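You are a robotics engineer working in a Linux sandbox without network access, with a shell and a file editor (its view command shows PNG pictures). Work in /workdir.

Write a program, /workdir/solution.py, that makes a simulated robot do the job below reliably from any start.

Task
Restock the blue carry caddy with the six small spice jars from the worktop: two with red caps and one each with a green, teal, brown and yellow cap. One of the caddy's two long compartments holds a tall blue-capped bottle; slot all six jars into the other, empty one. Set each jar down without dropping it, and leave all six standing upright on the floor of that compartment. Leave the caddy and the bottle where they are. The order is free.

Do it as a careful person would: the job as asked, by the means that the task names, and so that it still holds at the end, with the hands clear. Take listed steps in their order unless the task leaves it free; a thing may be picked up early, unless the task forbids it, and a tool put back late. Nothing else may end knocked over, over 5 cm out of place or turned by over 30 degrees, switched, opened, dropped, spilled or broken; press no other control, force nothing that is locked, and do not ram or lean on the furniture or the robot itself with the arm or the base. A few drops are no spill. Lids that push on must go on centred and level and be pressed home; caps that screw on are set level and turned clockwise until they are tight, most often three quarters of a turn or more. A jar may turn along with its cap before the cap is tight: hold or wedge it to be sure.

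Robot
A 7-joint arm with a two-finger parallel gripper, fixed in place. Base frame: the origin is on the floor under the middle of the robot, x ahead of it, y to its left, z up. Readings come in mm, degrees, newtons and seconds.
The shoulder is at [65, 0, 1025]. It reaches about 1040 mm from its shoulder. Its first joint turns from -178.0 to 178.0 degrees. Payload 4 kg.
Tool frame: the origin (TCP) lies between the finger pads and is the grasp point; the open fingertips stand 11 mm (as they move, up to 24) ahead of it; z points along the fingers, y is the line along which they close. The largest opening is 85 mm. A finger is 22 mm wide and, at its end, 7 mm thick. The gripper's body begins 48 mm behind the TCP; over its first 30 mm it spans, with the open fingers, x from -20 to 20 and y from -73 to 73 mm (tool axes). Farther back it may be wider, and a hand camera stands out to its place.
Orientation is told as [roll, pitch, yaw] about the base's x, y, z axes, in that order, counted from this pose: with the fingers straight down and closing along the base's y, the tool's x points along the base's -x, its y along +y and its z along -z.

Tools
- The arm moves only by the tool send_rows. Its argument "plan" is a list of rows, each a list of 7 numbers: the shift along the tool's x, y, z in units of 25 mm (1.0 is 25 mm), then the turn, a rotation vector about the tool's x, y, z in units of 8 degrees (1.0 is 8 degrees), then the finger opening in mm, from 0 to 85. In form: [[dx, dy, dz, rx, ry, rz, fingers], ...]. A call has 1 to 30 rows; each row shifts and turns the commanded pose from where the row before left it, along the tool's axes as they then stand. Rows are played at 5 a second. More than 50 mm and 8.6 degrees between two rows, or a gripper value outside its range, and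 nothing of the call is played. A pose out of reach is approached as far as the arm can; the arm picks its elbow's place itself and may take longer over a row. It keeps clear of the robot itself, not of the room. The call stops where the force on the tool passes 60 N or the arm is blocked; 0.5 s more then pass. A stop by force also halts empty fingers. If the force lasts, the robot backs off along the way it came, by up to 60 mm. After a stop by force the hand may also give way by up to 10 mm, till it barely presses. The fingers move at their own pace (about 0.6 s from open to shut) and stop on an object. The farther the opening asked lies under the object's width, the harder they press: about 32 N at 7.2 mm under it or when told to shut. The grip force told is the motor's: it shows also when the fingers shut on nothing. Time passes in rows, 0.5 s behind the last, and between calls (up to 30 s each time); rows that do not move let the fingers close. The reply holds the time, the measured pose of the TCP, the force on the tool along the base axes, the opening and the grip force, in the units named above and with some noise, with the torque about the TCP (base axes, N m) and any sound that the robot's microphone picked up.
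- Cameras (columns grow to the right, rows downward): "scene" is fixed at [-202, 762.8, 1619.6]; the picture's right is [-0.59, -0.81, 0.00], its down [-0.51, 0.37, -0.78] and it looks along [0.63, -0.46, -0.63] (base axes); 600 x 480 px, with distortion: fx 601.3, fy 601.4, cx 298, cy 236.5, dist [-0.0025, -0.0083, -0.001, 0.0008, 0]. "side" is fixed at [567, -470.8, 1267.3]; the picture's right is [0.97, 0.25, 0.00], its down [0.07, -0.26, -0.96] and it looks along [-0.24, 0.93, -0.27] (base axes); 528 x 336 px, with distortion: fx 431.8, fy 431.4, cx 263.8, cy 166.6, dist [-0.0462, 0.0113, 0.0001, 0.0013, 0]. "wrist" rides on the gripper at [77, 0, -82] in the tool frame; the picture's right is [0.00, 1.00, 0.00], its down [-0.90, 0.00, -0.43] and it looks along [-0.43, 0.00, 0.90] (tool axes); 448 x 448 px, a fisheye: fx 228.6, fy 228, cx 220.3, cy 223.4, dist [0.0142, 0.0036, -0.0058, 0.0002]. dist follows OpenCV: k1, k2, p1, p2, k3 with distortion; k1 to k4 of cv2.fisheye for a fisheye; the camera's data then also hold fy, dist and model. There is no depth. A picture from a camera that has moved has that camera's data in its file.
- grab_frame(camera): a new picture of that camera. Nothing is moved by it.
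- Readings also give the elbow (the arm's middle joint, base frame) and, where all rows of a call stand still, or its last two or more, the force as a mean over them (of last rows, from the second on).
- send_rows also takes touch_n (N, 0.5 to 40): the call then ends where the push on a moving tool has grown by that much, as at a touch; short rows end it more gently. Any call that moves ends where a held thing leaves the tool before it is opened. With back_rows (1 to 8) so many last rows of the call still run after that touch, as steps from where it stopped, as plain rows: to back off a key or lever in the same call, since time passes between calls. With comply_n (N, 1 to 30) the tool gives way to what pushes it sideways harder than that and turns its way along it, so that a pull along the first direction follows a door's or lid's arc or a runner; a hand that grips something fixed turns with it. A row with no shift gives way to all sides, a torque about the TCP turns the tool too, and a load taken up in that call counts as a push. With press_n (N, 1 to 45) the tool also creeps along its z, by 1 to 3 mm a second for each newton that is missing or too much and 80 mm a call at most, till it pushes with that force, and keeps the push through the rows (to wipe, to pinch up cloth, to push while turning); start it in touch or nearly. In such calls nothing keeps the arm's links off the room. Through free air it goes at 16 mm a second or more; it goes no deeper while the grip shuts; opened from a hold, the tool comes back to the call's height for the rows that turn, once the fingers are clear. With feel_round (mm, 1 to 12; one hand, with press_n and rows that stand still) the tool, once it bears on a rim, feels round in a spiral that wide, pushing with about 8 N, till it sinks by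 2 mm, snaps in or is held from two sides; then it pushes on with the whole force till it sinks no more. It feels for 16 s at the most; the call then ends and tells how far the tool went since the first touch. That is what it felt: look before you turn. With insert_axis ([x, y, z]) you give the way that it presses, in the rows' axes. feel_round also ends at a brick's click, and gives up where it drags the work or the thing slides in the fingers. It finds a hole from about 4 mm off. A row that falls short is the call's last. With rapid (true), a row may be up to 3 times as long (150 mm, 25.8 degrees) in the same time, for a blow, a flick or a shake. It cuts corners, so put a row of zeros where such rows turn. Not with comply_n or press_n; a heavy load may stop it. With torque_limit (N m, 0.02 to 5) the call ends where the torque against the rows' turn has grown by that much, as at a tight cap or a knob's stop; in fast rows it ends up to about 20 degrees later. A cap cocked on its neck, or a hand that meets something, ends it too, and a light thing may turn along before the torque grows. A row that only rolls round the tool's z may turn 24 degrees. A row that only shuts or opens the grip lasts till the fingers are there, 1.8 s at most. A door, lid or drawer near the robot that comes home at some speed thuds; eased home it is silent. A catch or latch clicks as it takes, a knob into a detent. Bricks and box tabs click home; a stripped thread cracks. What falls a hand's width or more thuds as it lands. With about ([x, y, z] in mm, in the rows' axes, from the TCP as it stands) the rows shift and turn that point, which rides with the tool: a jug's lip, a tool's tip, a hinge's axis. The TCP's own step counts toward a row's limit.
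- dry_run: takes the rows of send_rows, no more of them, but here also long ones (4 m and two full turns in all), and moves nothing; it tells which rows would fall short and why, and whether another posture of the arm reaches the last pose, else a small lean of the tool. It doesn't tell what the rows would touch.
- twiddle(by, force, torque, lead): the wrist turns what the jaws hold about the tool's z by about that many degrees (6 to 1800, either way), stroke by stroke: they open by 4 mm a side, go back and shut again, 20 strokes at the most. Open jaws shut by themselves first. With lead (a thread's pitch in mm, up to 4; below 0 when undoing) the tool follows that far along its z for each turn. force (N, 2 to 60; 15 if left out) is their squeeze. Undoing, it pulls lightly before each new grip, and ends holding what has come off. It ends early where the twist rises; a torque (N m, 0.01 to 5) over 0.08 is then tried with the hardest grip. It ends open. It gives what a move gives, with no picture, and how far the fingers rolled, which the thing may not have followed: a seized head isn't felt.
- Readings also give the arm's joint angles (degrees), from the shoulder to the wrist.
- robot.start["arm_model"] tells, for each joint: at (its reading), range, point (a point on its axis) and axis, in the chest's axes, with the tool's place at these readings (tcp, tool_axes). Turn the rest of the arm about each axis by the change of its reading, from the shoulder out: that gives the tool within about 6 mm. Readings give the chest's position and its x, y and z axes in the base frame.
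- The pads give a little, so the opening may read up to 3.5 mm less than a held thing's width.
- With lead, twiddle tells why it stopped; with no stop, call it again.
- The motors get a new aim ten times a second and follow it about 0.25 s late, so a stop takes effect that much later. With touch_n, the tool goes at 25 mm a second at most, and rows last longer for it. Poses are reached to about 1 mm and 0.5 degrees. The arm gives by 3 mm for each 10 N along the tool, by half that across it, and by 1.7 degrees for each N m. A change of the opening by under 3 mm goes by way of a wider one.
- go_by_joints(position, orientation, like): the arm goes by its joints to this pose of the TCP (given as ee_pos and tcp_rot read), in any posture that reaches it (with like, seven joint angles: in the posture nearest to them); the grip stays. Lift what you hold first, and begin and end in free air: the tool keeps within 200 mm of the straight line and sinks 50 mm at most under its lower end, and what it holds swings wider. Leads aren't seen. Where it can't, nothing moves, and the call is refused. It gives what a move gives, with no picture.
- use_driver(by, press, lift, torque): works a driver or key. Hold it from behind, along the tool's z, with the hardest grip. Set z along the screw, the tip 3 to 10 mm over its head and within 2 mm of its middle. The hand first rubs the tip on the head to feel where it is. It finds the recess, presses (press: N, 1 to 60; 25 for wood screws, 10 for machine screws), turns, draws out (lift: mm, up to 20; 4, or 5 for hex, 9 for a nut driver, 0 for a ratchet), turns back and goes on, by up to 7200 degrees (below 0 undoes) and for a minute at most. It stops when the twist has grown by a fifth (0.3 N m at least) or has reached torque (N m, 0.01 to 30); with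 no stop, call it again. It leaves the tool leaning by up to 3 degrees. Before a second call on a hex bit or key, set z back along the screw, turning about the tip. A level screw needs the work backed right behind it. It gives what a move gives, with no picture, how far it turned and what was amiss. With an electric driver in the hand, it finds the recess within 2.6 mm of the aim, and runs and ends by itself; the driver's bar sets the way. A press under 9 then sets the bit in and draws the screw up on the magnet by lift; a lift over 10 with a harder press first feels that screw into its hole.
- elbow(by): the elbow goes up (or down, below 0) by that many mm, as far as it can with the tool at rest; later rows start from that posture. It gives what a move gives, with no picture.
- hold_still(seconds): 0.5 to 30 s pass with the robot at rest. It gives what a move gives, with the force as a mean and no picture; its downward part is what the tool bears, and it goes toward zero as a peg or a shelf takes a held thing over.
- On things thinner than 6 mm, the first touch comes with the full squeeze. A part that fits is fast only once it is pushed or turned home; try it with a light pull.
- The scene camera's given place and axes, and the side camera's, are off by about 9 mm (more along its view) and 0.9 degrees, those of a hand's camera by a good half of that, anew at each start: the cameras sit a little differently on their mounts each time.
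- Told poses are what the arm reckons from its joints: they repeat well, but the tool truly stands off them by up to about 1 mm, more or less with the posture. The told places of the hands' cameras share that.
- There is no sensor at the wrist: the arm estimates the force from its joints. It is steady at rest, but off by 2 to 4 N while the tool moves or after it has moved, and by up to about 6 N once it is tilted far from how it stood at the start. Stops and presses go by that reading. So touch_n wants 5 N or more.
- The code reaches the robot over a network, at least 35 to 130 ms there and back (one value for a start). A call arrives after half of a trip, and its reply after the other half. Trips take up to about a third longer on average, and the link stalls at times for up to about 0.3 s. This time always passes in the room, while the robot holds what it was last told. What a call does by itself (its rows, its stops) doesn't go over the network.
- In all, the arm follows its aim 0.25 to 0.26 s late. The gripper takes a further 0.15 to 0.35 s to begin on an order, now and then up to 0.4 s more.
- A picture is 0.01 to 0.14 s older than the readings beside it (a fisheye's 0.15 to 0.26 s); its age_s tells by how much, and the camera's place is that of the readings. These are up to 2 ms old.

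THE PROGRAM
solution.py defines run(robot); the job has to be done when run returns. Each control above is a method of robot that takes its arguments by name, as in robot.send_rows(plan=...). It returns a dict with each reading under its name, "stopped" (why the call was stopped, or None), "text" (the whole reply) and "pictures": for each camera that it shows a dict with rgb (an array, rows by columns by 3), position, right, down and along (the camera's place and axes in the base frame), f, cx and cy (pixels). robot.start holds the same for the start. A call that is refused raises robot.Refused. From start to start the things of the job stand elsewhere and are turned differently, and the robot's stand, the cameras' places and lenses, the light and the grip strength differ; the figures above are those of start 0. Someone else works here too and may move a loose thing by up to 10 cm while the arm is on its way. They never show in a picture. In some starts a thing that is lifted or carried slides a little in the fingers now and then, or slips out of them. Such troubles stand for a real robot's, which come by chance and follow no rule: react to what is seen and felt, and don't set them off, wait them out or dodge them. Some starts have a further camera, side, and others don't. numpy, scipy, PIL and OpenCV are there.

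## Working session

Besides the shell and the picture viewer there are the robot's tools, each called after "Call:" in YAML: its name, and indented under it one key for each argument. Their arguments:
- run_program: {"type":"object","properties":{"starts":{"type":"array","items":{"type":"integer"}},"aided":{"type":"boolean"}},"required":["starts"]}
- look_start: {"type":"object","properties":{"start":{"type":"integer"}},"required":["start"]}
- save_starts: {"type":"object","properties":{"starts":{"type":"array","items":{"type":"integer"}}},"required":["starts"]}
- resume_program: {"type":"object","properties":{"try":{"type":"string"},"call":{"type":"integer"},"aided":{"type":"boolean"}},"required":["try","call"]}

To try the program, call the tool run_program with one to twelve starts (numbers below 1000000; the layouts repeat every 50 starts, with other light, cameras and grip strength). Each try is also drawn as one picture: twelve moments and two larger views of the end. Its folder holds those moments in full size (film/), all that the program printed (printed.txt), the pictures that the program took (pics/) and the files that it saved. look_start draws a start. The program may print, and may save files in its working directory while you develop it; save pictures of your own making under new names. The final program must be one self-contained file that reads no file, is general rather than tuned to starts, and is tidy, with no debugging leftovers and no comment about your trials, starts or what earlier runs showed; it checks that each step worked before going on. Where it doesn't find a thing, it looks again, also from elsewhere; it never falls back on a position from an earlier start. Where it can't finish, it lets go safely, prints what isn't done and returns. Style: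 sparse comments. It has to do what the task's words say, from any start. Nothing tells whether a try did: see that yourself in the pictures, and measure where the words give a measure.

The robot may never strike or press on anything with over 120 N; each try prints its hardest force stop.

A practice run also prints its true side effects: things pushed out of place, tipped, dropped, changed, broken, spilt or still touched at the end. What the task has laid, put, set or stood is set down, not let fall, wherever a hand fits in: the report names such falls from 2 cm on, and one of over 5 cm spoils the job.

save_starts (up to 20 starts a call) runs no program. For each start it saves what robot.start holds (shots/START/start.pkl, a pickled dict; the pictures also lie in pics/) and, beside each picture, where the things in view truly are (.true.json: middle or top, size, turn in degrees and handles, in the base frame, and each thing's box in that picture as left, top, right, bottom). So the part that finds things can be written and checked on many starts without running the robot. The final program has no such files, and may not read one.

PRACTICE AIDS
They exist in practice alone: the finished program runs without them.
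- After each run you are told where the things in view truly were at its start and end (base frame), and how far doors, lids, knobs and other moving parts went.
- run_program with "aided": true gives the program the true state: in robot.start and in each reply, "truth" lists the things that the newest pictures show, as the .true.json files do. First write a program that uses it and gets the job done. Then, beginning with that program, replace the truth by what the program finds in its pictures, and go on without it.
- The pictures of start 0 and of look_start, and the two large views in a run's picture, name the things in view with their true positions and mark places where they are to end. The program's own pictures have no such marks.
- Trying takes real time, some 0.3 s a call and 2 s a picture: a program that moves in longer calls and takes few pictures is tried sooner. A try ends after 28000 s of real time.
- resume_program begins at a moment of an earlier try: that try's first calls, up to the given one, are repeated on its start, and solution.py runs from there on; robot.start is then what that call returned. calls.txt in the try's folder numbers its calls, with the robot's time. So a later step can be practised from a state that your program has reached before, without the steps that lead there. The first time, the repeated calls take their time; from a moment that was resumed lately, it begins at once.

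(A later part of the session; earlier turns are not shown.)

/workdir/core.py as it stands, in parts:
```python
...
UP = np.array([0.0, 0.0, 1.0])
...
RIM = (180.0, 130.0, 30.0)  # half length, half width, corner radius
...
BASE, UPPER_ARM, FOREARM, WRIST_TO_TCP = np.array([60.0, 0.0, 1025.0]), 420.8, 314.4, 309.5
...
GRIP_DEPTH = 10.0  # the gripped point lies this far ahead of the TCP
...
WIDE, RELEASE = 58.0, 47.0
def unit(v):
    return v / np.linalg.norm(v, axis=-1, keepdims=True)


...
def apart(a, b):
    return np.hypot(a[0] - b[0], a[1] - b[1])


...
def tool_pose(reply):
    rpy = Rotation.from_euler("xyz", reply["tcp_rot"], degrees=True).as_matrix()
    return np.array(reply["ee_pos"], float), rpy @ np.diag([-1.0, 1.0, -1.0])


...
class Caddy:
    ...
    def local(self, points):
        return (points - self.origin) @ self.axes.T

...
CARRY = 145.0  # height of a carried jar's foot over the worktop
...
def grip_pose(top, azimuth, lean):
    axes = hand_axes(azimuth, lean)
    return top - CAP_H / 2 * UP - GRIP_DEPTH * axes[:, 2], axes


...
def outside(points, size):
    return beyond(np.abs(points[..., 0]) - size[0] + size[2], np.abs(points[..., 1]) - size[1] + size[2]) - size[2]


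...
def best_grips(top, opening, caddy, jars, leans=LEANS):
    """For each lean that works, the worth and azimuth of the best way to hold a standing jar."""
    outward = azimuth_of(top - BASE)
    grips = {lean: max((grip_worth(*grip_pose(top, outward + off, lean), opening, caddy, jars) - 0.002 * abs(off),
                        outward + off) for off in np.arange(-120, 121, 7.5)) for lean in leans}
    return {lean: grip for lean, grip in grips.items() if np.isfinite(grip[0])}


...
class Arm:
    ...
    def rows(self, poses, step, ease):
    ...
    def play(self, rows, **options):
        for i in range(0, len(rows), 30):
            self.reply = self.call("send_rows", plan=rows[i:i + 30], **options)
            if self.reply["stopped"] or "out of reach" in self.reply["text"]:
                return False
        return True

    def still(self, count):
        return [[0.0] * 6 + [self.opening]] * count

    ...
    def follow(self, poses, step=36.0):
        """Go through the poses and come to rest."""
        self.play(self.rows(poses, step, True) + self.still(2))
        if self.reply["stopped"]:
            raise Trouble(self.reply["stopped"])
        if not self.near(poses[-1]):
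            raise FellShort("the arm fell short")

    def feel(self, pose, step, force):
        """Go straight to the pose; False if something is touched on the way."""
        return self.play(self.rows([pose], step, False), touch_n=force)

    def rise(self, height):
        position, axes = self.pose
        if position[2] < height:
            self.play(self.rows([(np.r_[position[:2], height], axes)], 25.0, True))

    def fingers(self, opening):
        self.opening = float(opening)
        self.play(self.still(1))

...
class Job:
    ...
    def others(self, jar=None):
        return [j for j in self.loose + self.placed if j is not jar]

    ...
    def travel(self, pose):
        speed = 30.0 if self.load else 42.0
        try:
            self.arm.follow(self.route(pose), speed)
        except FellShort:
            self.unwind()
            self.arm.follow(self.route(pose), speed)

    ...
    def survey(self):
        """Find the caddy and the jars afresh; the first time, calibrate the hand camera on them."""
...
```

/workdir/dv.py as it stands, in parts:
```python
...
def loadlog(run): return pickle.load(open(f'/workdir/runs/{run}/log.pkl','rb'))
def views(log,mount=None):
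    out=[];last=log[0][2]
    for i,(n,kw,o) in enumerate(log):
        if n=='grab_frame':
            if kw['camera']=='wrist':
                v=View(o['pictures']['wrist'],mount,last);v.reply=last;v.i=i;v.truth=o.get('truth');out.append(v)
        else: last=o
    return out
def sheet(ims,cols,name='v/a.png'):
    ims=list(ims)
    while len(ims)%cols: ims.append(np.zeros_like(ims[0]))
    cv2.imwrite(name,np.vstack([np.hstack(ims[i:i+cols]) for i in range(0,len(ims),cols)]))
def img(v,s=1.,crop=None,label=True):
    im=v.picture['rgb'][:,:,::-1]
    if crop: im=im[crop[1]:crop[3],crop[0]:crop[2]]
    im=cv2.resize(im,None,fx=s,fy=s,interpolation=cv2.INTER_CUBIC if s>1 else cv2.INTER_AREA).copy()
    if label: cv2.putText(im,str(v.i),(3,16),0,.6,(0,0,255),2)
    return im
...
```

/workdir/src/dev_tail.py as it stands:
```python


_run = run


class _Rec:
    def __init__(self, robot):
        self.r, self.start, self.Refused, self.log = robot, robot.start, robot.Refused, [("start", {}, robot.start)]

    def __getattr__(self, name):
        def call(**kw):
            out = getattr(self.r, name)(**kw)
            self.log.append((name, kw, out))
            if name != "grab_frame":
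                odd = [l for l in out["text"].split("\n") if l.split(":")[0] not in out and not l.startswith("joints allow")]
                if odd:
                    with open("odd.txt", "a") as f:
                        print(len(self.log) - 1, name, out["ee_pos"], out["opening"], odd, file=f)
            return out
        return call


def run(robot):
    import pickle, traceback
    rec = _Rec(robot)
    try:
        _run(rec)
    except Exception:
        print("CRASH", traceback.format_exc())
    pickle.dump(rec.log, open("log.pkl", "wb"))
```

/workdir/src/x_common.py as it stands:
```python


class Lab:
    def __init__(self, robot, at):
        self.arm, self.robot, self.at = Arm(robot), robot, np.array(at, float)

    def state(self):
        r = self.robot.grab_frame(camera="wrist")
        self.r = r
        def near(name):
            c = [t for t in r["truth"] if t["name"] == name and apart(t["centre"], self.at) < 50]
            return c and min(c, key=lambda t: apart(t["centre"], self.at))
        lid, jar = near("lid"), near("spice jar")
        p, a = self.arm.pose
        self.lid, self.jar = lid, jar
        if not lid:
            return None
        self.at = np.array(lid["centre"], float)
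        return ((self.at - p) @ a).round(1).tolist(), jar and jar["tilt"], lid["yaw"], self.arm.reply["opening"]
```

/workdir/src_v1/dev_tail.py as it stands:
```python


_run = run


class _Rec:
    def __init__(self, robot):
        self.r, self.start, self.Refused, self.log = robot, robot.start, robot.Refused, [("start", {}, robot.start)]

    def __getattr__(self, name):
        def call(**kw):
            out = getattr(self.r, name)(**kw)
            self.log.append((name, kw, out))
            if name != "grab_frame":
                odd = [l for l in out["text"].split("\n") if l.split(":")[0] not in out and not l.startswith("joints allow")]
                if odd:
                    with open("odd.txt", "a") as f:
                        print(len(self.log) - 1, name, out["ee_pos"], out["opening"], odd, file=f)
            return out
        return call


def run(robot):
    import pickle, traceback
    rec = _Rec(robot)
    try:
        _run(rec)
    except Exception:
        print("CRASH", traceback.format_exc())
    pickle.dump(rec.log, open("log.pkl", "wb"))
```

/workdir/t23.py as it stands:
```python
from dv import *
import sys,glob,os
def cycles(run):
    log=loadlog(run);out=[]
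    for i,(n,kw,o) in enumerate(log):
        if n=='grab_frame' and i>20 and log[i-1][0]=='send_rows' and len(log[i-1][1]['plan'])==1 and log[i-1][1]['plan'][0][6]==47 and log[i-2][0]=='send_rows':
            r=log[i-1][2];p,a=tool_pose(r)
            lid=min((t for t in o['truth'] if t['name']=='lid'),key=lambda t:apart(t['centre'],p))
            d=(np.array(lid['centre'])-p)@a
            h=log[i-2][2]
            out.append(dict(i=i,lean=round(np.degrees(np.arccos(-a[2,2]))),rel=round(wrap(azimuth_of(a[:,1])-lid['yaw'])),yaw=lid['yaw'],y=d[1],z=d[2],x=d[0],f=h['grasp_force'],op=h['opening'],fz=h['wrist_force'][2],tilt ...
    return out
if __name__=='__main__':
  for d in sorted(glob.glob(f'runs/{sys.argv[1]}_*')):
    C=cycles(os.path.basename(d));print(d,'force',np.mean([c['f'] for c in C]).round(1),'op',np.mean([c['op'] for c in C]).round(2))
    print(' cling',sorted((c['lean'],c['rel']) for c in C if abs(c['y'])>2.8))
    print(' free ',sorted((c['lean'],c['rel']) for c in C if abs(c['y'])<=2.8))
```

```bash
cd /workdir && cat > t24.py <<'E'
from t23 import *
for run in sys.argv[1:]:
    log=loadlog(run)
    print(run)
    for k,c in enumerate(cycles(run)):
        if k>=int(os.environ.get('N',30)): break
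        i=c['i']
        g=max(j for j in range(i) if log[j][0]=='send_rows' and len(log[j][1]['plan'])==1 and log[j][1]['plan'][0][6]<40 and log[j-1][1]['plan'][0][6]>50) if True else 0
        zs=[round(log[j][2]['ee_pos'][2]-1000,1) for j in range(g,i)]
        ops=[log[j][2]['opening'] for j in range(g,i-1)]
        print(k,'CLING' if abs(c['y'])>2.8 else '     ',c['lean'],c['rel'],np.round([c['x'],c['y'],c['z']],1),c['tilt'],zs,min(ops),max(ops),c['fz'])
E
python3 - <<'E'
import re
s=open('/workdir/t24.py').read()
s=s.replace("log[j-1][1]['plan'][0][6]>50","log[j-1][0]=='send_rows' and log[j-1][1]['plan'][0][6]>50")
open('/workdir/t24.py','w').write(s)
E
N=26 python3 t24.py 017_start18 017_start12; N=11 python3 t24.py 018_start18
```

```text
017_start18
0 CLING 5 -29 [ 0.7 -3.5 11.2] 3 [16.2, 21.4, 16.2, 21.0, 16.2, 21.9, 16.2, 16.1] 39.2 39.2 0.7
1       5 -40 [-1.   0.4 12.3] 0 [16.5, 21.5, 16.3, 21.5, 16.5, 21.1, 16.3, 16.3] 38.8 38.8 0.6
2       5 -16 [-0.2 -0.7 11.8] 0 [15.9, 20.7, 15.8, 21.1, 15.8, 22.1, 15.7, 15.8] 38.8 38.8 0.7
3 CLING 5 -34 [ 0.6  3.8 11. ] 4 [15.7, 21.5, 15.9, 21.9, 15.8, 21.1, 15.9, 15.9] 38.8 38.8 1.0
4       5 -32 [-1.9  1.4 11.3] 0 [15.2, 21.7, 15.2, 21.6, 15.5, 21.2, 15.4, 15.4] 38.8 39.2 0.5
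5 CLING 5 -22 [ 0.3 -4.3 10.8] 2 [15.6, 21.3, 15.9, 21.7, 15.9, 21.6, 15.9, 15.7] 38.8 38.8 1.3
6 CLING 5 -34 [-0.  -4.1 11.2] 2 [16.4, 21.0, 16.3, 21.6, 16.3, 21.2, 16.3, 16.2] 38.8 38.8 0.5
7       5 -54 [ 1.2  0.5 12. ] 0 [15.5, 21.5, 15.7, 22.2, 15.4, 21.6, 15.8, 15.9] 38.8 38.8 0.8
8       0 -33 [-0.3 -0.7 11. ] 0 [15.2, 22.0, 15.1, 21.7, 15.3, 20.9, 15.0, 15.0] 38.8 38.8 0.5
9 CLING 0 -39 [-0.6  4.3 11.7] 0 [15.7, 21.0, 15.8, 21.4, 15.8, 22.1, 15.7, 15.7] 38.8 38.8 1.1
10       0 -31 [-1.5 -1.  11.5] 0 [15.3, 21.2, 15.4, 21.4, 15.4, 21.1, 15.5, 15.5] 38.8 38.8 1.0
11       0 -45 [ 0.2 -0.9 11.8] 0 [15.6, 21.8, 15.6, 21.5, 15.9, 21.8, 15.8, 15.8] 38.8 38.8 0.0
12       20 -40 [-0.8 -0.1 11.7] 0 [15.2, 20.3, 15.3, 20.7, 15.4, 21.0, 15.2, 15.3] 38.4 38.4 0.6
13       20 -50 [ 0.5  0.4 11.7] 0 [15.1, 20.4, 15.0, 20.9, 15.1, 21.0, 15.0, 14.8] 39.2 39.2 0.0
14       20 -41 [-0.1  0.1 11.9] 0 [15.2, 21.0, 15.2, 20.9, 15.2, 21.4, 15.1, 15.2] 38.4 38.4 -0.9
15       20 -47 [-0.4  0.5 12.2] 0 [15.6, 20.3, 15.4, 21.4, 15.3, 21.4, 15.6, 15.6] 38.8 38.8 -0.7
16       5 -46 [-0.5 -0.8 11.8] 0 [15.8, 21.4, 15.5, 21.8, 15.9, 21.2, 15.8, 15.8] 38.8 38.8 0.6
17 CLING 5 -32 [-0.   3.1 11.6] 0 [15.8, 21.5, 15.7, 21.3, 15.7, 21.5, 15.7, 15.6] 38.8 38.8 -0.3
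18 CLING 5 -43 [-0.1  3.2 11.1] 2 [16.1, 21.4, 16.0, 22.2, 16.2, 21.2, 16.2, 16.1] 38.8 38.8 0.0
19 CLING 5 -21 [ 0.3 -4.4 11. ] 4 [15.5, 20.3, 15.7, 21.1, 15.7, 21.2, 15.8, 15.9] 38.8 38.8 0.4
20 CLING 30 -19 [ 0.  -4.8 11.7] 1 [14.8, 19.6, 15.0, 19.4, 14.9, 19.4, 14.9, 15.1] 40.0 40.0 -0.1
21       30 -34 [-2.  -0.2 11.7] 0 [14.9, 18.1, 15.3, 20.0, 15.2, 19.8, 15.2, 15.1] 38.8 38.8 0.4
22       30 -42 [ 0.1 -0.  11.8] 0 [14.3, 20.2, 14.3, 20.4, 14.1, 20.0, 14.2, 14.2] 38.4 38.4 -1.6
23       30 -45 [-1.7  0.1 11. ] 0 [14.3, 20.4, 14.5, 20.5, 14.4, 20.7, 14.5, 14.4] 38.8 38.8 -0.6
24 CLING 5 -20 [-0.9  3.8 11.3] 2 [16.4, 20.7, 16.4, 21.4, 16.4, 21.4, 16.3, 16.3] 38.8 38.8 -0.3
25 CLING 5 -36 [-0.8 -4.9 11.7] 1 [16.6, 21.0, 16.3, 21.1, 16.6, 21.2, 16.4, 16.7] 38.8 38.8 0.8
017_start12
0 CLING 5 -9 [-0.7 -4.4 11.4] 1 [15.8, 21.3, 16.1, 21.6, 16.0, 21.4, 16.3, 16.4] 38.9 38.9 -1.4
1       5 -18 [-0.4  1.3 12.4] 0 [15.9, 20.5, 16.4, 20.4, 16.3, 20.9, 16.4, 16.4] 38.9 38.9 -0.7
2 CLING 5 6 [ 0.3 -3.  11.4] 0 [15.0, 21.1, 15.2, 21.1, 15.2, 20.9, 15.2, 15.3] 38.9 38.9 0.6
3 CLING 5 -15 [-2.   3.6 11.9] 0 [16.0, 20.6, 16.0, 20.9, 16.1, 21.4, 16.0, 16.0] 38.4 38.4 -0.2
4       5 2 [ 1.5 -0.3 12. ] 0 [15.7, 20.7, 15.8, 21.9, 15.7, 21.0, 15.7, 15.8] 39.2 39.2 -0.7
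5 CLING 5 -9 [ 0.4  4.2 10.6] 2 [15.7, 20.7, 15.6, 21.6, 15.6, 21.4, 15.8, 15.5] 38.4 38.4 -0.7
6       5 -1 [-0.   0.3 11.7] 0 [15.7, 21.4, 15.7, 20.7, 15.9, 20.6, 15.8, 15.7] 39.2 39.2 0.5
7 CLING 5 -18 [ 0.7 -3.  11.5] 0 [15.4, 21.3, 15.2, 21.4, 15.3, 21.1, 15.5, 15.4] 38.9 38.9 -1.3
8       0 -2 [-0.1 -0.3 11.8] 0 [15.8, 20.6, 15.8, 21.6, 15.7, 21.4, 16.0, 15.8] 39.2 39.2 -1.8
9 CLING 0 -9 [-0.1 -4.3 10.8] 2 [15.6, 21.0, 15.9, 21.2, 15.6, 21.4, 16.0, 15.8] 38.4 38.4 -0.4
10 CLING 0 9 [ 0.8 -4.2 10.1] 3 [16.0, 21.4, 15.8, 20.9, 15.8, 21.0, 15.7, 15.1] 38.9 38.9 -0.3
11 CLING 0 -3 [ 0.   3.1 10. ] 1 [15.2, 21.0, 15.3, 21.1, 15.3, 21.0, 15.1, 15.0] 38.9 39.2 -0.3
12       20 -4 [ 5.5  1.9 12.1] 9 [15.4, 20.0, 15.6, 20.2, 15.4, 20.1, 15.4, 15.4] 41.2 41.2 0.6
13 CLING 20 2 [0.8 3.  9.4] 7 [14.7, 20.5, 14.8, 21.0, 14.7, 21.0, 14.7, 14.6] 41.2 41.2 0.4
14 CLING 20 -3 [-1.9  4.  10.8] 0 [15.6, 20.4, 15.7, 21.0, 15.9, 20.8, 15.9, 15.8] 39.5 39.5 -0.3
15       20 14 [-0.4 -0.9 11.8] 0 [15.3, 20.1, 15.4, 20.2, 15.5, 20.5, 15.2, 15.2] 38.9 38.9 0.5
16       5 -1 [ 1.5  0.  11.8] 0 [15.8, 20.4, 15.6, 21.6, 15.6, 21.4, 15.6, 15.6] 39.2 39.2 -0.6
17 CLING 5 5 [-0.1 -4.8 11.4] 0 [15.4, 21.5, 15.3, 21.1, 15.2, 21.3, 15.4, 15.4] 38.9 38.9 1.1
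18       5 18 [-0.3  0.1 11.7] 0 [15.9, 20.7, 15.8, 21.2, 15.8, 21.0, 15.8, 15.7] 38.9 38.9 -1.4
19 CLING 5 12 [ 0.2  4.  10.9] 2 [15.8, 21.3, 15.9, 21.3, 15.8, 20.7, 15.8, 15.8] 38.4 38.4 -0.6
20       30 6 [-1.7 -0.5 10.9] 0 [14.3, 20.1, 14.3, 20.4, 14.3, 20.5, 14.3, 14.3] 38.9 38.9 0.2
21       30 -3 [-0.6  0.3 11.4] 0 [14.1, 19.8, 14.1, 20.2, 14.0, 20.0, 14.2, 14.2] 38.9 38.9 -0.2
22       30 -5 [-0.1 -0.4 11.5] 0 [14.3, 20.3, 14.2, 20.2, 14.0, 20.0, 14.1, 14.1] 38.9 38.9 -0.5
23       30 19 [-1.3 -1.4 11.4] 0 [14.3, 19.8, 14.6, 19.7, 14.1, 20.1, 14.5, 14.5] 38.9 38.9 0.5
24 CLING 5 5 [ 0.6 -4.5 10.2] 2 [15.6, 21.2, 15.3, 21.5, 15.7, 21.8, 15.3, 15.1] 38.9 38.9 -1.3
25 CLING 5 6 [ 1.2  3.8 11.4] 3 [16.3, 20.5, 16.0, 20.9, 16.0, 21.7, 16.3, 16.2] 38.9 38.9 -0.4
018_start18
0       5 -28 [-0.1 -1.5  9.6] 0 [13.7, 17.8, 13.4, 18.6, 13.6, 18.3, 13.6, 13.6] 39.2 39.2 1.0
1       5 -15 [-0.3 -0.3  8.5] 0 [12.4, 18.8, 12.6, 18.9, 12.6, 18.2, 12.4, 12.5] 38.4 38.4 1.3
2       5 -38 [-1.9 -0.5  8.9] 0 [13.2, 17.7, 18.2, 13.0, 18.0, 13.2, 18.9, 13.0, 13.0] 38.4 38.8 0.7
3       5 -14 [ 1.3  0.5 10.9] 0 [13.2, 17.8, 15.2, 18.8, 14.8, 19.6, 14.7, 14.7] 38.4 38.4 -1.6
4       5 -33 [-0.2 -1.1  9.4] 0 [13.3, 18.4, 13.2, 18.4, 13.5, 18.8, 13.2, 13.4] 38.8 38.8 0.4
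5       5 -29 [1.1 1.  8.8] 0 [12.3, 18.7, 12.6, 18.6, 12.6, 18.2, 12.8, 12.7] 38.8 38.8 1.4
6       5 -16 [-2.   0.4  8.7] 0 [12.5, 18.7, 13.0, 18.3, 12.8, 18.6, 12.7, 12.8] 38.8 38.8 0.8
7       5 -29 [ 0.1 -1.   8.3] 0 [12.7, 18.5, 18.4, 12.6, 18.6, 12.4, 18.5, 12.4, 12.3] 38.8 38.8 0.7
8       5 -25 [ 0.4  0.8 10.7] 0 [13.5, 18.2, 14.8, 18.8, 14.9, 19.5, 14.1, 14.6] 38.8 38.8 -2.1
9       5 -40 [0.1 0.7 9.7] 0 [13.5, 18.2, 13.5, 18.6, 13.3, 18.8, 13.6, 13.6] 38.4 38.4 -0.6
10       5 -19 [ 0.3 -0.   8.7] 0 [12.8, 18.6, 12.8, 18.9, 12.8, 18.1, 12.6, 12.6] 38.8 38.8 -0.1
```

```bash
cd /workdir && cat core.py src/x_common.py > solution.py; cat >> solution.py <<'E'


def run(robot):
    job = Job(robot); arm = job.arm
    job.survey()
    rng = np.random.default_rng(1)
    def room(j): return min([apart(j.top, o.top) for o in job.others(j)] + [outside(job.caddy.local(j.top), RIM)]) - 0.3 * abs(apart(j.top, BASE) - 520)
    jar = max(job.loose, key=room)
    L = Lab(robot, jar.top); L.arm = arm
    az = best_grips(jar.top, WIDE, job.caddy, job.others(jar), [5])[5][1]
    arm.opening = WIDE
    p, a = grip_pose(jar.top, az, 5)
    job.travel((p + CARRY * UP, a))
    out = []
    for k in range(42):
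        depth = (3, 12, 5, 14, 6, 11, 7, 16, 8, 10, 9, 13, 4, 19)[k % 14]
        top = np.r_[L.at[:2], 1013.0]
        p, a = grip_pose(top, az + rng.uniform(-15, 15), 5)
        p = p + (GRIP_DEPTH - depth) * a[:, 2]
        arm.opening = 54.0
        arm.follow([(p, a)], 15.0)
        arm.fingers(0)
        for n in range(2):
            arm.play(arm.rows([(p + 6 * UP, a)], 10.0, False))
            arm.feel((p - 10 * UP, a), 2.5, 6.0)
        width = arm.reply["opening"]
        arm.fingers(RELEASE)
        s = L.state()
        note = ""
        if abs(s[0][1]) > 2.8:
            p, a = arm.pose
            arm.follow([(p - (s[0][2] - 7.5) * UP, a)], 5.0)
            arm.fingers(54)
            s2 = L.state()
            note = f"C({s2[0][1]},{s2[0][2]},t{s2[1]})"
            if abs(s2[0][1]) > 6.2:
                p, a = arm.pose
                arm.follow([(p + 20 * unit(a[:, 0] * [1, 1, 0]) * rng.choice([-1, 1]), a)], 5.0)
                arm.fingers(60)
                L.state()
        out.append((s[0][2], f"{s[0][2]}" + (f"w{width}" if width > 39.3 else "") + note))
    print(round(job.worktop, 1), *[t for _, t in sorted(out)])
    arm.rise(1200)
E
cat src/dev_tail.py >> solution.py; python3 -m py_compile solution.py
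```

```text
(no output)
```

Call:
run_program:
  starts: [12,4,23,5]
  aided: true

```text
start 12: the program ran to its end; ended at 474 s after 354 calls; force stops 0; side effects: none; picture: runs/019_start12/film.png
truly, at the start (base frame, mm): spice jar middle [446.0, 374.0, 960.0], turned 107.0 degrees; spice jar middle [256.0, 373.0, 960.0], turned -80.0 degrees; spice jar middle [385.0, 221.0, 960.0], turned -123.0 degrees; spice jar middle [349.0, 465.0, 960.0], turned -41.0 degrees; spice jar middle [145.0, 565.0, 960.0], turned 0.0 degrees; spice jar middle [424.0, 495.0, 960.0], turned 141.0 degrees; lid middle [256.0, 373.0, 1004.0], turned -80.0 degrees; lid middle [145.0, 565.0, 1004.0], turned 0.0 degrees; lid middle [349.0, 465.0, 1004.0], turned -41.0 degrees; lid middle [385.0, 221.0, 1004.0], turned -123.0 degrees; lid middle [446.0, 374.0, 1004.0], turned 107.0 degrees; lid middle [424.0, 495.0, 1004.0], turned 141.0 degrees
truly, at the end (base frame, mm): spice jar middle [446.0, 374.0, 960.0], turned 107.0 degrees; caddy top [609.0, 240.0, 914.0], turned 45.0 degrees; spice jar middle [256.0, 373.0, 960.0], turned -80.0 degrees; spice jar middle [385.0, 221.0, 960.0], turned -123.0 degrees; spice jar middle [349.0, 465.0, 960.0], turned -41.0 degrees; spice jar middle [145.0, 567.0, 960.0], turned 1.0 degrees; spice jar middle [424.0, 495.0, 960.0], turned 141.0 degrees; lid middle [145.0, 567.0, 1004.0], turned 1.0 degrees; lid middle [256.0, 373.0, 1004.0], turned -80.0 degrees; lid middle [349.0, 465.0, 1004.0], turned -41.0 degrees; lid middle [424.0, 495.0, 1004.0], turned 141.0 degrees; lid middle [446.0, 374.0, 1004.0], turned 107.0 degrees
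truly, parts that move: grind nut of the pepper mill turns from 0 (shut) to 270 (open) degrees: 135 at the start, 135 to 135 on the way, 135 at the end; head of the pepper mill turns from 0 (shut) to 360 (open) degrees: -0 at the start, -0 to -0 on the way, -0 at the end; base unit drawer slides from 0 (shut) to 475 (open) mm: 0 at the start, 0 to 0 on the way, 0 at the end
909.7 3.4 3.4 3.5 3.8 4.1 4.5 4.5 5.0 5.1 5.5 6.5 6.7 6.8 6.9 7.1 7.9 8.2 8.3 8.8 9.4 9.4 9.4 9.6 10.4 10.5 10.8 11.3 11.6 12.0 12.1 12.8 13.3 13.4 13.5 13.7 14.0 15.6 16.0 16.0 18.7 19.3 19.4

start 4: the program ran to its end; ended at 481 s after 354 calls; force stops 0; side effects: none; picture: runs/019_start4/film.png
truly, at the start (base frame, mm): spice jar middle [362.0, 184.0, 960.0], turned -91.0 degrees; spice jar middle [348.0, 339.0, 960.0], turned -110.0 degrees; spice jar middle [413.0, 279.0, 960.0], turned -37.0 degrees; spice jar middle [278.0, 483.0, 960.0], turned -172.0 degrees; spice jar middle [155.0, 539.0, 960.0], turned -114.0 degrees; spice jar middle [191.0, 425.0, 960.0], turned -57.0 degrees; lid middle [191.0, 425.0, 1004.0], turned -57.0 degrees; lid middle [348.0, 339.0, 1004.0], turned -110.0 degrees; lid middle [278.0, 483.0, 1004.0], turned -172.0 degrees; lid middle [362.0, 184.0, 1004.0], turned -91.0 degrees; lid middle [413.0, 279.0, 1004.0], turned -37.0 degrees; lid middle [155.0, 539.0, 1004.0], turned -114.0 degrees; grind nut of the pepper mill middle [535.0, 394.0, 941.0], turned to 135.0 degrees (shut 0.0, open 270.0); head of the pepper mill middle [559.0, 418.0, 941.0], turned to -0.0 degrees (shut 0.0, open 360.0)
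truly, at the end (base frame, mm): spice jar middle [362.0, 184.0, 960.0], turned -91.0 degrees; spice jar middle [348.0, 339.0, 960.0], turned -110.0 degrees; spice jar middle [413.0, 279.0, 960.0], turned -37.0 degrees; spice jar middle [278.0, 483.0, 960.0], turned -172.0 degrees; spice jar middle [158.0, 538.0, 960.0], turned -114.0 degrees; spice jar middle [191.0, 425.0, 960.0], turned -57.0 degrees; lid middle [158.0, 538.0, 1004.0], turned -114.0 degrees; lid middle [191.0, 425.0, 1004.0], turned -57.0 degrees; lid middle [278.0, 483.0, 1004.0], turned -172.0 degrees; lid middle [348.0, 339.0, 1004.0], turned -110.0 degrees; lid middle [413.0, 279.0, 1004.0], turned -37.0 degrees; glass mixing bowl middle [502.0, 644.0, 963.0], turned -45.0 degrees; lid middle [362.0, 184.0, 1004.0], turned -91.0 degrees
truly, parts that move: grind nut of the pepper mill turns from 0 (shut) to 270 (open) degrees: 135 at the start, 135 to 135 on the way, 135 at the end; head of the pepper mill turns from 0 (shut) to 360 (open) degrees: -0 at the start, -0 to -0 on the way, -0 at the end
908.2 2.9 3.0 3.4 4.1 4.2 4.2 4.3 4.9 5.4 6.1 6.2 6.5 6.9 7.2 7.2 7.7 8.0 8.2 8.6 9.0 9.2 10.1 10.5 10.7 10.7 11.0 11.3 12.1 12.2 12.4 12.7 12.8 13.0 14.0 14.2 14.3 15.5 16.0 16.3 18.6 18.7 19.5

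start 23: the program ran to its end; ended at 472 s after 360 calls; force stops 0; side effects: none; picture: runs/019_start23/film.png
truly, at the start (base frame, mm): spice jar middle [343.0, 313.0, 960.0], turned -123.0 degrees; caddy top [538.0, 240.0, 914.0], turned 45.0 degrees; spice jar middle [394.0, 417.0, 960.0], turned 138.0 degrees; spice jar middle [125.0, 450.0, 960.0], turned 18.0 degrees; spice jar middle [319.0, 513.0, 960.0], turned -152.0 degrees; spice jar middle [244.0, 394.0, 960.0], turned -68.0 degrees; spice jar middle [196.0, 333.0, 960.0], turned -83.0 degrees; lid middle [621.0, 157.0, 1141.0], turned -45.0 degrees; lid middle [343.0, 313.0, 1004.0], turned -123.0 degrees; vinegar bottle middle [621.0, 157.0, 1030.0], turned -45.0 degrees; carry caddy middle [580.0, 198.0, 1015.0], turned 45.0 degrees; lid middle [196.0, 333.0, 1004.0], turned -83.0 degrees; lid middle [244.0, 394.0, 1004.0], turned -68.0 degrees; lid middle [394.0, 417.0, 1004.0], turned 138.0 degrees; grind nut of the pepper mill middle [500.0, 429.0, 941.0], turned to 135.0 degrees (shut 0.0, open 270.0)
truly, at the end (base frame, mm): spice jar middle [343.0, 313.0, 960.0], turned -123.0 degrees; spice jar middle [394.0, 417.0, 960.0], turned 138.0 degrees; spice jar middle [114.0, 457.0, 960.0], turned 20.0 degrees; spice jar middle [319.0, 513.0, 960.0], turned -152.0 degrees; spice jar middle [244.0, 394.0, 960.0], turned -68.0 degrees; spice jar middle [196.0, 333.0, 960.0], turned -83.0 degrees; lid middle [114.0, 457.0, 1004.0], turned 20.0 degrees; lid middle [244.0, 394.0, 1004.0], turned -68.0 degrees; lid middle [196.0, 333.0, 1004.0], turned -83.0 degrees; lid middle [319.0, 513.0, 1004.0], turned -152.0 degrees; lid middle [343.0, 313.0, 1004.0],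 turned -123.0 degrees; lid middle [394.0, 417.0, 1004.0], turned 138.0 degrees
truly, parts that move: grind nut of the pepper mill turns from 0 (shut) to 270 (open) degrees: 135 at the start, 135 to 135 on the way, 135 at the end; head of the pepper mill turns from 0 (shut) to 360 (open) degrees: -0 at the start, -0 to -0 on the way, -0 at the end; base unit drawer slides from 0 (shut) to 475 (open) mm: 0 at the start, 0 to 0 on the way, 0 at the end
909.4 3.1 3.3 3.8 4.1 4.1 4.2 4.6 5.1 5.4 5.8 6.2 6.6 6.7 7.1 7.4 7.7 8.1 8.1 8.7 9.5 9.6 9.7C(-7.0,8.0,t3) 9.8 10.0 10.1 10.7 10.9 11.2 11.7 12.2 12.6 12.6 12.9 13.7 14.1 14.1 15.4 16.0 16.6 18.6 18.9 19.1

start 5: the program ran to its end; ended at 484 s after 366 calls; force stops 0; side effects: none; picture: runs/019_start5/film.png
truly, at the start (base frame, mm): spice jar middle [412.0, 273.0, 960.0], turned 165.0 degrees; caddy top [574.0, 275.0, 914.0], turned 45.0 degrees; spice jar middle [450.0, 359.0, 960.0], turned -109.0 degrees; spice jar middle [280.0, 622.0, 960.0], turned 129.0 degrees; spice jar middle [307.0, 498.0, 960.0], turned -10.0 degrees; spice jar middle [47.0, 556.0, 960.0], turned -88.0 degrees; spice jar middle [182.0, 563.0, 960.0], turned 85.0 degrees; lid middle [412.0, 273.0, 1004.0], turned 165.0 degrees; lid middle [450.0, 359.0, 1004.0], turned -109.0 degrees; lid middle [657.0, 192.0, 1141.0], turned -45.0 degrees; carry caddy middle [615.0, 233.0, 1015.0], turned 45.0 degrees; vinegar bottle middle [657.0, 192.0, 1030.0], turned -45.0 degrees; lid middle [307.0, 498.0, 1004.0], turned -10.0 degrees; grind nut of the pepper mill middle [535.0, 465.0, 941.0], turned to 135.0 degrees (shut 0.0, open 270.0); head of the pepper mill middle [559.0, 488.0, 941.0], turned to -0.0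 degrees (shut 0.0, open 360.0); lid middle [182.0, 563.0, 1004.0], turned 85.0 degrees
truly, at the end (base frame, mm): spice jar middle [412.0, 273.0, 960.0], turned 165.0 degrees; spice jar middle [450.0, 359.0, 960.0], turned -109.0 degrees; spice jar middle [280.0, 622.0, 960.0], turned 129.0 degrees; spice jar middle [307.0, 498.0, 960.0], turned -10.0 degrees; spice jar middle [46.0, 565.0, 960.0], turned -86.0 degrees; spice jar middle [182.0, 563.0, 960.0], turned 85.0 degrees; lid middle [46.0, 565.0, 1004.0], turned -86.0 degrees; lid middle [182.0, 563.0, 1004.0], turned 85.0 degrees; lid middle [280.0, 622.0, 1004.0], turned 129.0 degrees; lid middle [307.0, 498.0, 1004.0], turned -10.0 degrees
truly, parts that move: grind nut of the pepper mill turns from 0 (shut) to 270 (open) degrees: 135 at the start, 135 to 135 on the way, 135 at the end; head of the pepper mill turns from 0 (shut) to 360 (open) degrees: -0 at the start, -0 to -0 on the way, -0 at the end; base unit drawer slides from 0 (shut) to 475 (open) mm: 0 at the start, 0 to 0 on the way, 0 at the end
910.2 3.1 3.2 3.2 3.7 4.5 4.6 5.1 5.3 5.3 5.5 5.7 6.7 6.8 7.3 7.4 7.8 7.9 7.9 8.8 8.9 9.1 9.8 9.9 10.1 10.1C(6.9,8.5,t0) 10.2C(-7.7,8.1,t1) 10.9 11.9 11.9 12.6 12.8 12.9 13.4 13.9 14.4 14.8 15.8 15.9 16.2 18.6 18.8 19.2
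```

```bash
cd /workdir && cat > t25.py <<'E'
from dv import *
import sys,glob,os
allz=[];rows=[]
for d in [d for p in sys.argv[1:] for d in sorted(glob.glob(f'runs/{p}_*'))]:
    run=os.path.basename(d);log=loadlog(run);prev=None;S=[];Z=[]
    for i,(n,kw,o) in enumerate(log):
        if n!='send_rows': continue
        op=kw['plan'][-1][6]
        p,a=tool_pose(o)
        if prev and op==0: g=p.copy();lean=np.arccos(-a[2,2]); Z.append(1013-(p[2]-22.8/np.cos(lean)+0*a[2,2]) if 0 else 1013-((p+10*a[:,2])[2]-12.8/np.cos(lean)))
        if prev==0 and op>0: S.append(p[2]-g[2]-4); rows.append((run,i,round(np.degrees(lean)),round(Z[-1],1),round(S[-1],1)))
        prev=op
    allz+=S
print(np.percentile(allz,[0,1,10,50,90,99,100]).round(1))
print([r for r in rows if abs(r[4])>1.5])
for lo,hi in((0,10),(15,27),(28,50)):
    print('tips below top, lean',lo,hi,np.percentile([r[3] for r in rows if lo<=r[2]<=hi],[0,5,25,50,75,95,100]).round(1))
print([r for r in rows if r[:2] in(('008_start18',120),('011_start868617',116))])
E
python3 t25.py 007 008 009 011
cat > t26.py <<'E'
from t23 import *
R=[]
for d in glob.glob('runs/01[789]_*'):
    run=os.path.basename(d);log=loadlog(run)
    for c in cycles(run):
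        p,a=tool_pose(log[c['i']-2][2])
        if c['lean']<=6 and log[c['i']-2][2]['opening']<39.5: R.append((1013-((p+10*a[:,2])[2]-12.8/-a[2,2]),abs(c['y'])>2.8))
R=np.array(R)
for lo in np.arange(12,30,.5):
    m=(R[:,0]>=lo)&(R[:,0]<lo+.5)
    if m.any(): print(f'{lo}:{int(R[m,1].sum())}/{m.sum()}',end='  ')
E
python3 t26.py
```

```text
[-0.9 -0.6 -0.2  0.   0.3  1.   2.4]
[('011_start31430', 65, 35, np.float64(26.4), np.float64(2.4)), ('011_start31430', 82, 35, np.float64(26.7), np.float64(2.1))]
tips below top, lean 0 10 [20.2 21.1 22.2 22.7 23.4 24.4 25. ]
tips below top, lean 15 27 [21.5 22.4 23.4 24.2 25.  25.6 26.3]
tips below top, lean 28 50 [22.9 23.7 24.9 25.7 26.5 27.4 29.6]
[('008_start18', 120, 5, np.float64(20.2), np.float64(0.1)), ('011_start868617', 116, 5, np.float64(21.1), np.float64(-0.1))]
12.0:0/2  12.5:0/4  13.0:0/6  15.0:0/1  15.5:0/6  16.0:0/4  16.5:0/1  17.0:0/1  17.5:0/7  18.0:0/5  18.5:0/4  19.0:2/15  19.5:19/41  20.0:20/58  20.5:10/36  21.0:0/53  21.5:0/55  22.0:0/47  22.5:0/79  23.0:1/52  23.5:0/14  24.0:0/5  24.5:0/9  25.0:0/7  25.5:0/4  26.0:0/3  26.5:0/8  27.0:0/5  27.5:0/10  28.0:0/6  28.5:0/6  29.0:0/1  
```

```bash
cd /workdir && cat > t20.py <<'E'
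from dv import *
import sys
log=loadlog('011_start31430')
for i,(n,kw,o) in enumerate(log):
    if 53<=i<=86:
        if n=='send_rows':
            print(i,len(kw['plan']),kw.get('touch_n'),o['clock'],o['ee_pos'],o['tcp_rot'],o['wrist_force'],o['opening'],o['grasp_force'],(o['stopped'] or '')[:20])
        else: print(i,n)
V=[v for v in views(log) if v.reply['opening']<41]
sheet([img(v,1.2,(120,160,320,360)) for v in V],6)
E
python3 t20.py
```

```text
53 8 None 112.0 [311.7, 419.9, 1054.5] [0.0, 34.9, -68.3] [-0.8, 0.3, 1.0] 57.6 0.1 
54 grab_frame
55 1 None 112.9 [311.9, 420.0, 1045.3] [0.1, 34.9, -67.8] [0.6, 0.2, 0.5] 57.6 0.1 
56 8 9.0 115.1 [312.2, 420.7, 1010.2] [0.0, 34.9, -68.2] [0.1, 2.6, 1.3] 57.6 0.1 
57 1 None 117.0 [312.1, 420.7, 1010.4] [0.0, 34.9, -68.2] [-1.0, 2.1, 0.8] 38.8 29.6 
58 11 None 119.9 [312.0, 419.8, 1155.4] [0.0, 34.9, -68.3] [-1.2, 0.4, -1.7] 38.8 29.9 
59 17 None 123.9 [596.4, 337.3, 1155.0] [-0.3, 34.9, -155.3] [0.2, 2.4, -0.8] 38.8 30.0 
60 grab_frame
61 14 None 127.5 [618.8, 154.9, 1155.7] [0.3, 35.0, 142.9] [1.6, 1.9, -1.7] 38.8 29.5 
62 grab_frame
63 23 9.0 133.0 [619.4, 155.4, 1043.9] [-0.2, 35.2, 142.6] [0.2, 2.7, 0.3] 38.8 30.3 
64 16 6.0 136.3 [618.3, 154.1, 1016.6] [-0.1, 35.2, 142.7] [-0.4, 1.9, 3.0] 38.8 29.8 stopped in row 14: t
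65 1 None 137.7 [618.4, 154.1, 1016.8] [-0.4, 34.8, 142.0] [0.7, 1.4, 0.7] 46.8 0.1 
66 9 None 140.2 [618.1, 154.0, 1157.6] [-0.4, 34.7, 141.9] [1.9, 0.9, -0.9] 46.8 0.1 
67 grab_frame
68 24 None 146.2 [425.0, 292.8, 1154.6] [-0.1, 34.7, -80.5] [1.6, 1.9, 0.6] 57.6 0.1 
69 grab_frame
70 8 None 148.6 [425.4, 295.0, 1053.9] [0.3, 34.9, -80.1] [1.6, 0.6, -0.1] 57.6 0.0 
71 grab_frame
72 1 None 149.6 [425.7, 294.7, 1044.5] [-0.4, 35.2, -81.0] [0.5, 1.3, -0.2] 57.6 0.1 
73 7 9.0 151.6 [425.1, 295.6, 1009.6] [0.3, 34.9, -80.5] [0.1, 0.9, 1.0] 57.6 0.0 
74 1 None 153.3 [424.8, 295.8, 1010.1] [0.2, 34.9, -80.6] [-0.1, 1.0, 1.8] 38.8 29.6 
75 11 None 156.1 [425.1, 295.5, 1155.3] [0.3, 34.8, -80.3] [0.1, 0.3, -0.2] 38.8 29.5 
76 12 None 159.2 [555.2, 291.8, 1155.0] [0.0, 35.3, -127.7] [2.4, 2.6, -1.9] 38.8 30.2 
77 grab_frame
78 18 None 163.6 [557.4, 93.9, 1156.6] [0.2, 35.0, 137.7] [3.0, 0.7, -0.9] 38.8 29.8 
79 grab_frame
80 23 9.0 169.0 [557.3, 93.6, 1044.1] [0.2, 35.0, 137.8] [-0.3, 1.3, 0.4] 38.8 30.1 
81 17 6.0 172.5 [556.9, 94.4, 1016.2] [0.2, 35.0, 137.9] [1.4, 0.0, 1.6] 38.8 29.4 stopped in row 14: t
82 1 None 173.7 [556.9, 94.4, 1016.2] [0.2, 35.0, 137.8] [1.1, 0.2, 1.3] 47.6 0.1 
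83 9 None 176.1 [556.2, 94.1, 1157.6] [0.0, 35.0, 137.7] [0.4, 0.6, -1.1] 47.6 0.1 
84 grab_frame
85 30 None 183.2 [366.5, 158.9, 1155.5] [0.0, 19.7, -31.9] [1.1, 0.8, -0.1] 58.5 0.1 
86 1 None 184.1 [366.6, 159.0, 1155.4] [0.0, 19.7, -31.9] [1.0, 1.3, -0.1] 58.5 0.2 
```

View /workdir/v/a.png

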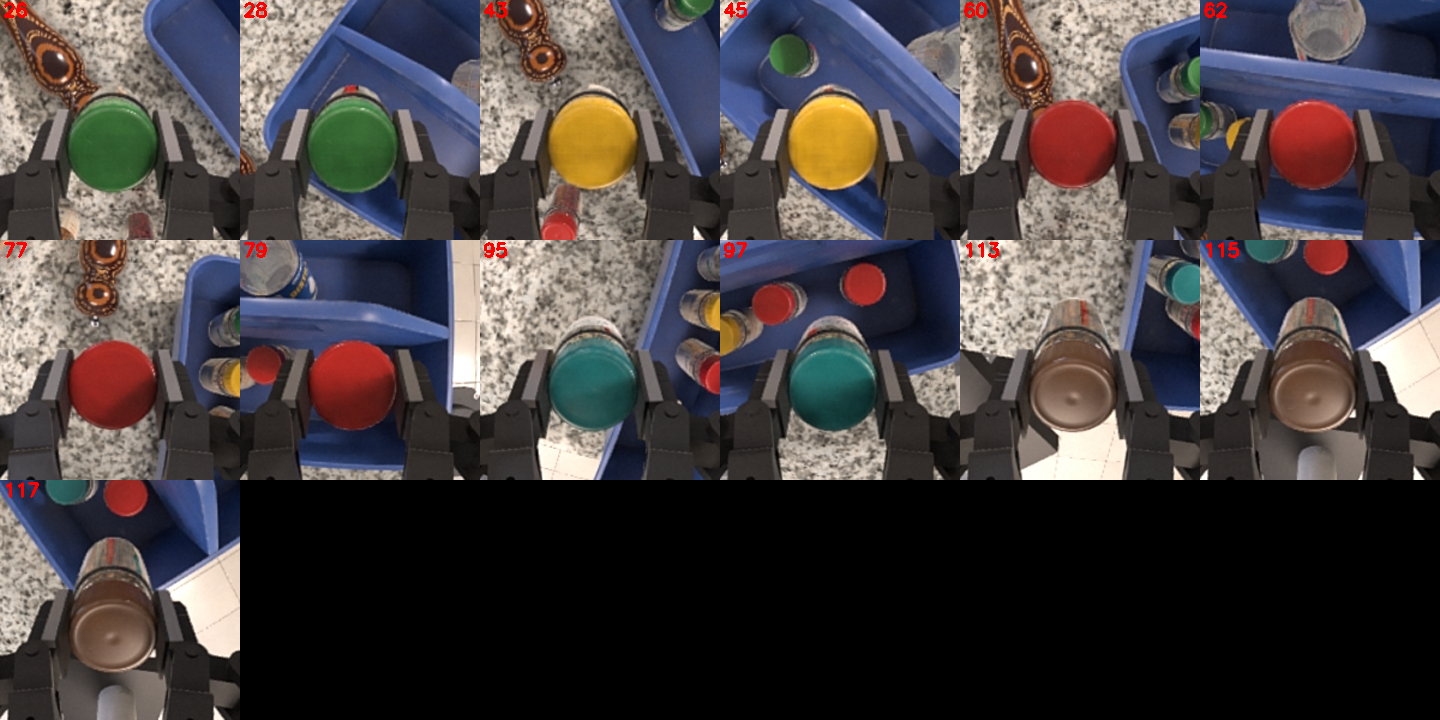

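```bash
cd /workdir && cat core.py src/x_common.py > solution.py; cat >> solution.py <<'E'


def run(robot):
    L = Lab(robot, (542, 126, 1008)); arm = L.arm
    arm.opening = 0.0
    arm.fingers(44); print("open", L.state())
    p, a = arm.pose
    for d, o in ((3, 47), (5, 50), (7, 53), (9, 56)):
        arm.play(arm.rows([(p - d * UP, a)], 3.0, False) + arm.still(1)); print(d, L.state(), arm.reply["wrist_force"])
        arm.fingers(o); print("  wider", L.state())
E
```

```text
(no output)
```

Call:
resume_program:
  try: "011_start868617"
  call: 115
  aided: true

```text
start 868617: the program ran to its end; ended at 250 s after 18 calls; force stops 0; side effects: none; picture: runs/020_start868617/film.png
truly, at the start (base frame, mm): spice jar middle [467.0, 287.0, 960.0], turned 31.0 degrees; spice jar middle [533.0, 372.0, 960.0], turned -87.0 degrees; spice jar middle [337.0, 575.0, 960.0], turned 76.0 degrees; spice jar middle [348.0, 308.0, 960.0], turned -122.0 degrees; spice jar middle [305.0, 450.0, 960.0], turned 136.0 degrees; spice jar middle [463.0, 466.0, 960.0], turned -176.0 degrees; lid middle [305.0, 450.0, 1004.0], turned 136.0 degrees; lid middle [348.0, 308.0, 1004.0], turned -122.0 degrees; lid middle [337.0, 575.0, 1004.0], turned 76.0 degrees; lid middle [467.0, 287.0, 1004.0], turned 31.0 degrees; lid middle [463.0, 466.0, 1004.0], turned -176.0 degrees; lid middle [533.0, 372.0, 1004.0], turned -87.0 degrees
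truly, at the end (base frame, mm): spice jar middle [595.0, 181.0, 964.0], turned -90.0 degrees; caddy top [644.0, 204.0, 914.0], turned 45.0 degrees; spice jar middle [660.0, 189.0, 964.0], turned -161.0 degrees; spice jar middle [739.0, 281.0, 964.0], turned 4.0 degrees; spice jar middle [543.0, 122.0, 964.0], turned 168.0 degrees; spice jar middle [596.0, 127.0, 964.0], turned -17.0 degrees; spice jar middle [690.0, 242.0, 964.0], turned 133.0 degrees; lid middle [543.0, 122.0, 1008.0], turned 168.0 degrees; lid middle [596.0, 127.0, 1008.0], turned -17.0 degrees; lid middle [595.0, 181.0, 1008.0], turned -90.0 degrees; lid middle [660.0, 189.0, 1008.0], turned -161.0 degrees; carry caddy middle [686.0, 163.0, 1015.0], turned 45.0 degrees; vinegar bottle middle [727.0, 122.0, 1030.0], turned -45.0 degrees; lid middle [690.0, 242.0, 1008.0], turned 133.0 degrees; lid middle [727.0, 122.0, 1141.0], turned -45.0 degrees; lid middle [739.0, 281.0, 1008.0], turned 4.0 degrees
truly, parts that move: grind nut of the pepper mill turns from 0 (shut) to 270 (open) degrees: 135 at the start, 135 to 135 on the way, 135 at the end; head of the pepper mill turns from 0 (shut) to 360 (open) degrees: -0 at the start, -0 to -0 on the way, -0 at the end; base unit drawer slides from 0 (shut) to 475 (open) mm: 0 at the start, 0 to 0 on the way, 0 at the end
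open ([-1.1, 3.4, 9.6], 1, 168.0, 44.5)
3 ([-0.8, 3.5, 6.5], 2, 168.0, 44.5) [0.2, 0.4, 1.7]
  wider ([-0.2, 4.6, 6.6], 1, 168.0, 47.5)
5 ([-0.3, 4.1, 5.4], 0, 168.0, 47.5) [-0.9, 0.0, 0.2]
  wider ([-0.2, 4.1, 5.5], 0, 168.0, 50.5)
7 ([-0.1, 4.2, 3.6], 0, 168.0, 50.5) [-0.1, -0.4, 0.0]
  wider ([0.0, 4.2, 3.7], 0, 168.0, 53.5)
9 ([0.6, 5.0, 2.6], 0, 168.0, 53.5) [-1.8, -0.3, 0.0]
  wider ([0.6, 5.0, 2.6], 0, 168.0, 56.5)
```

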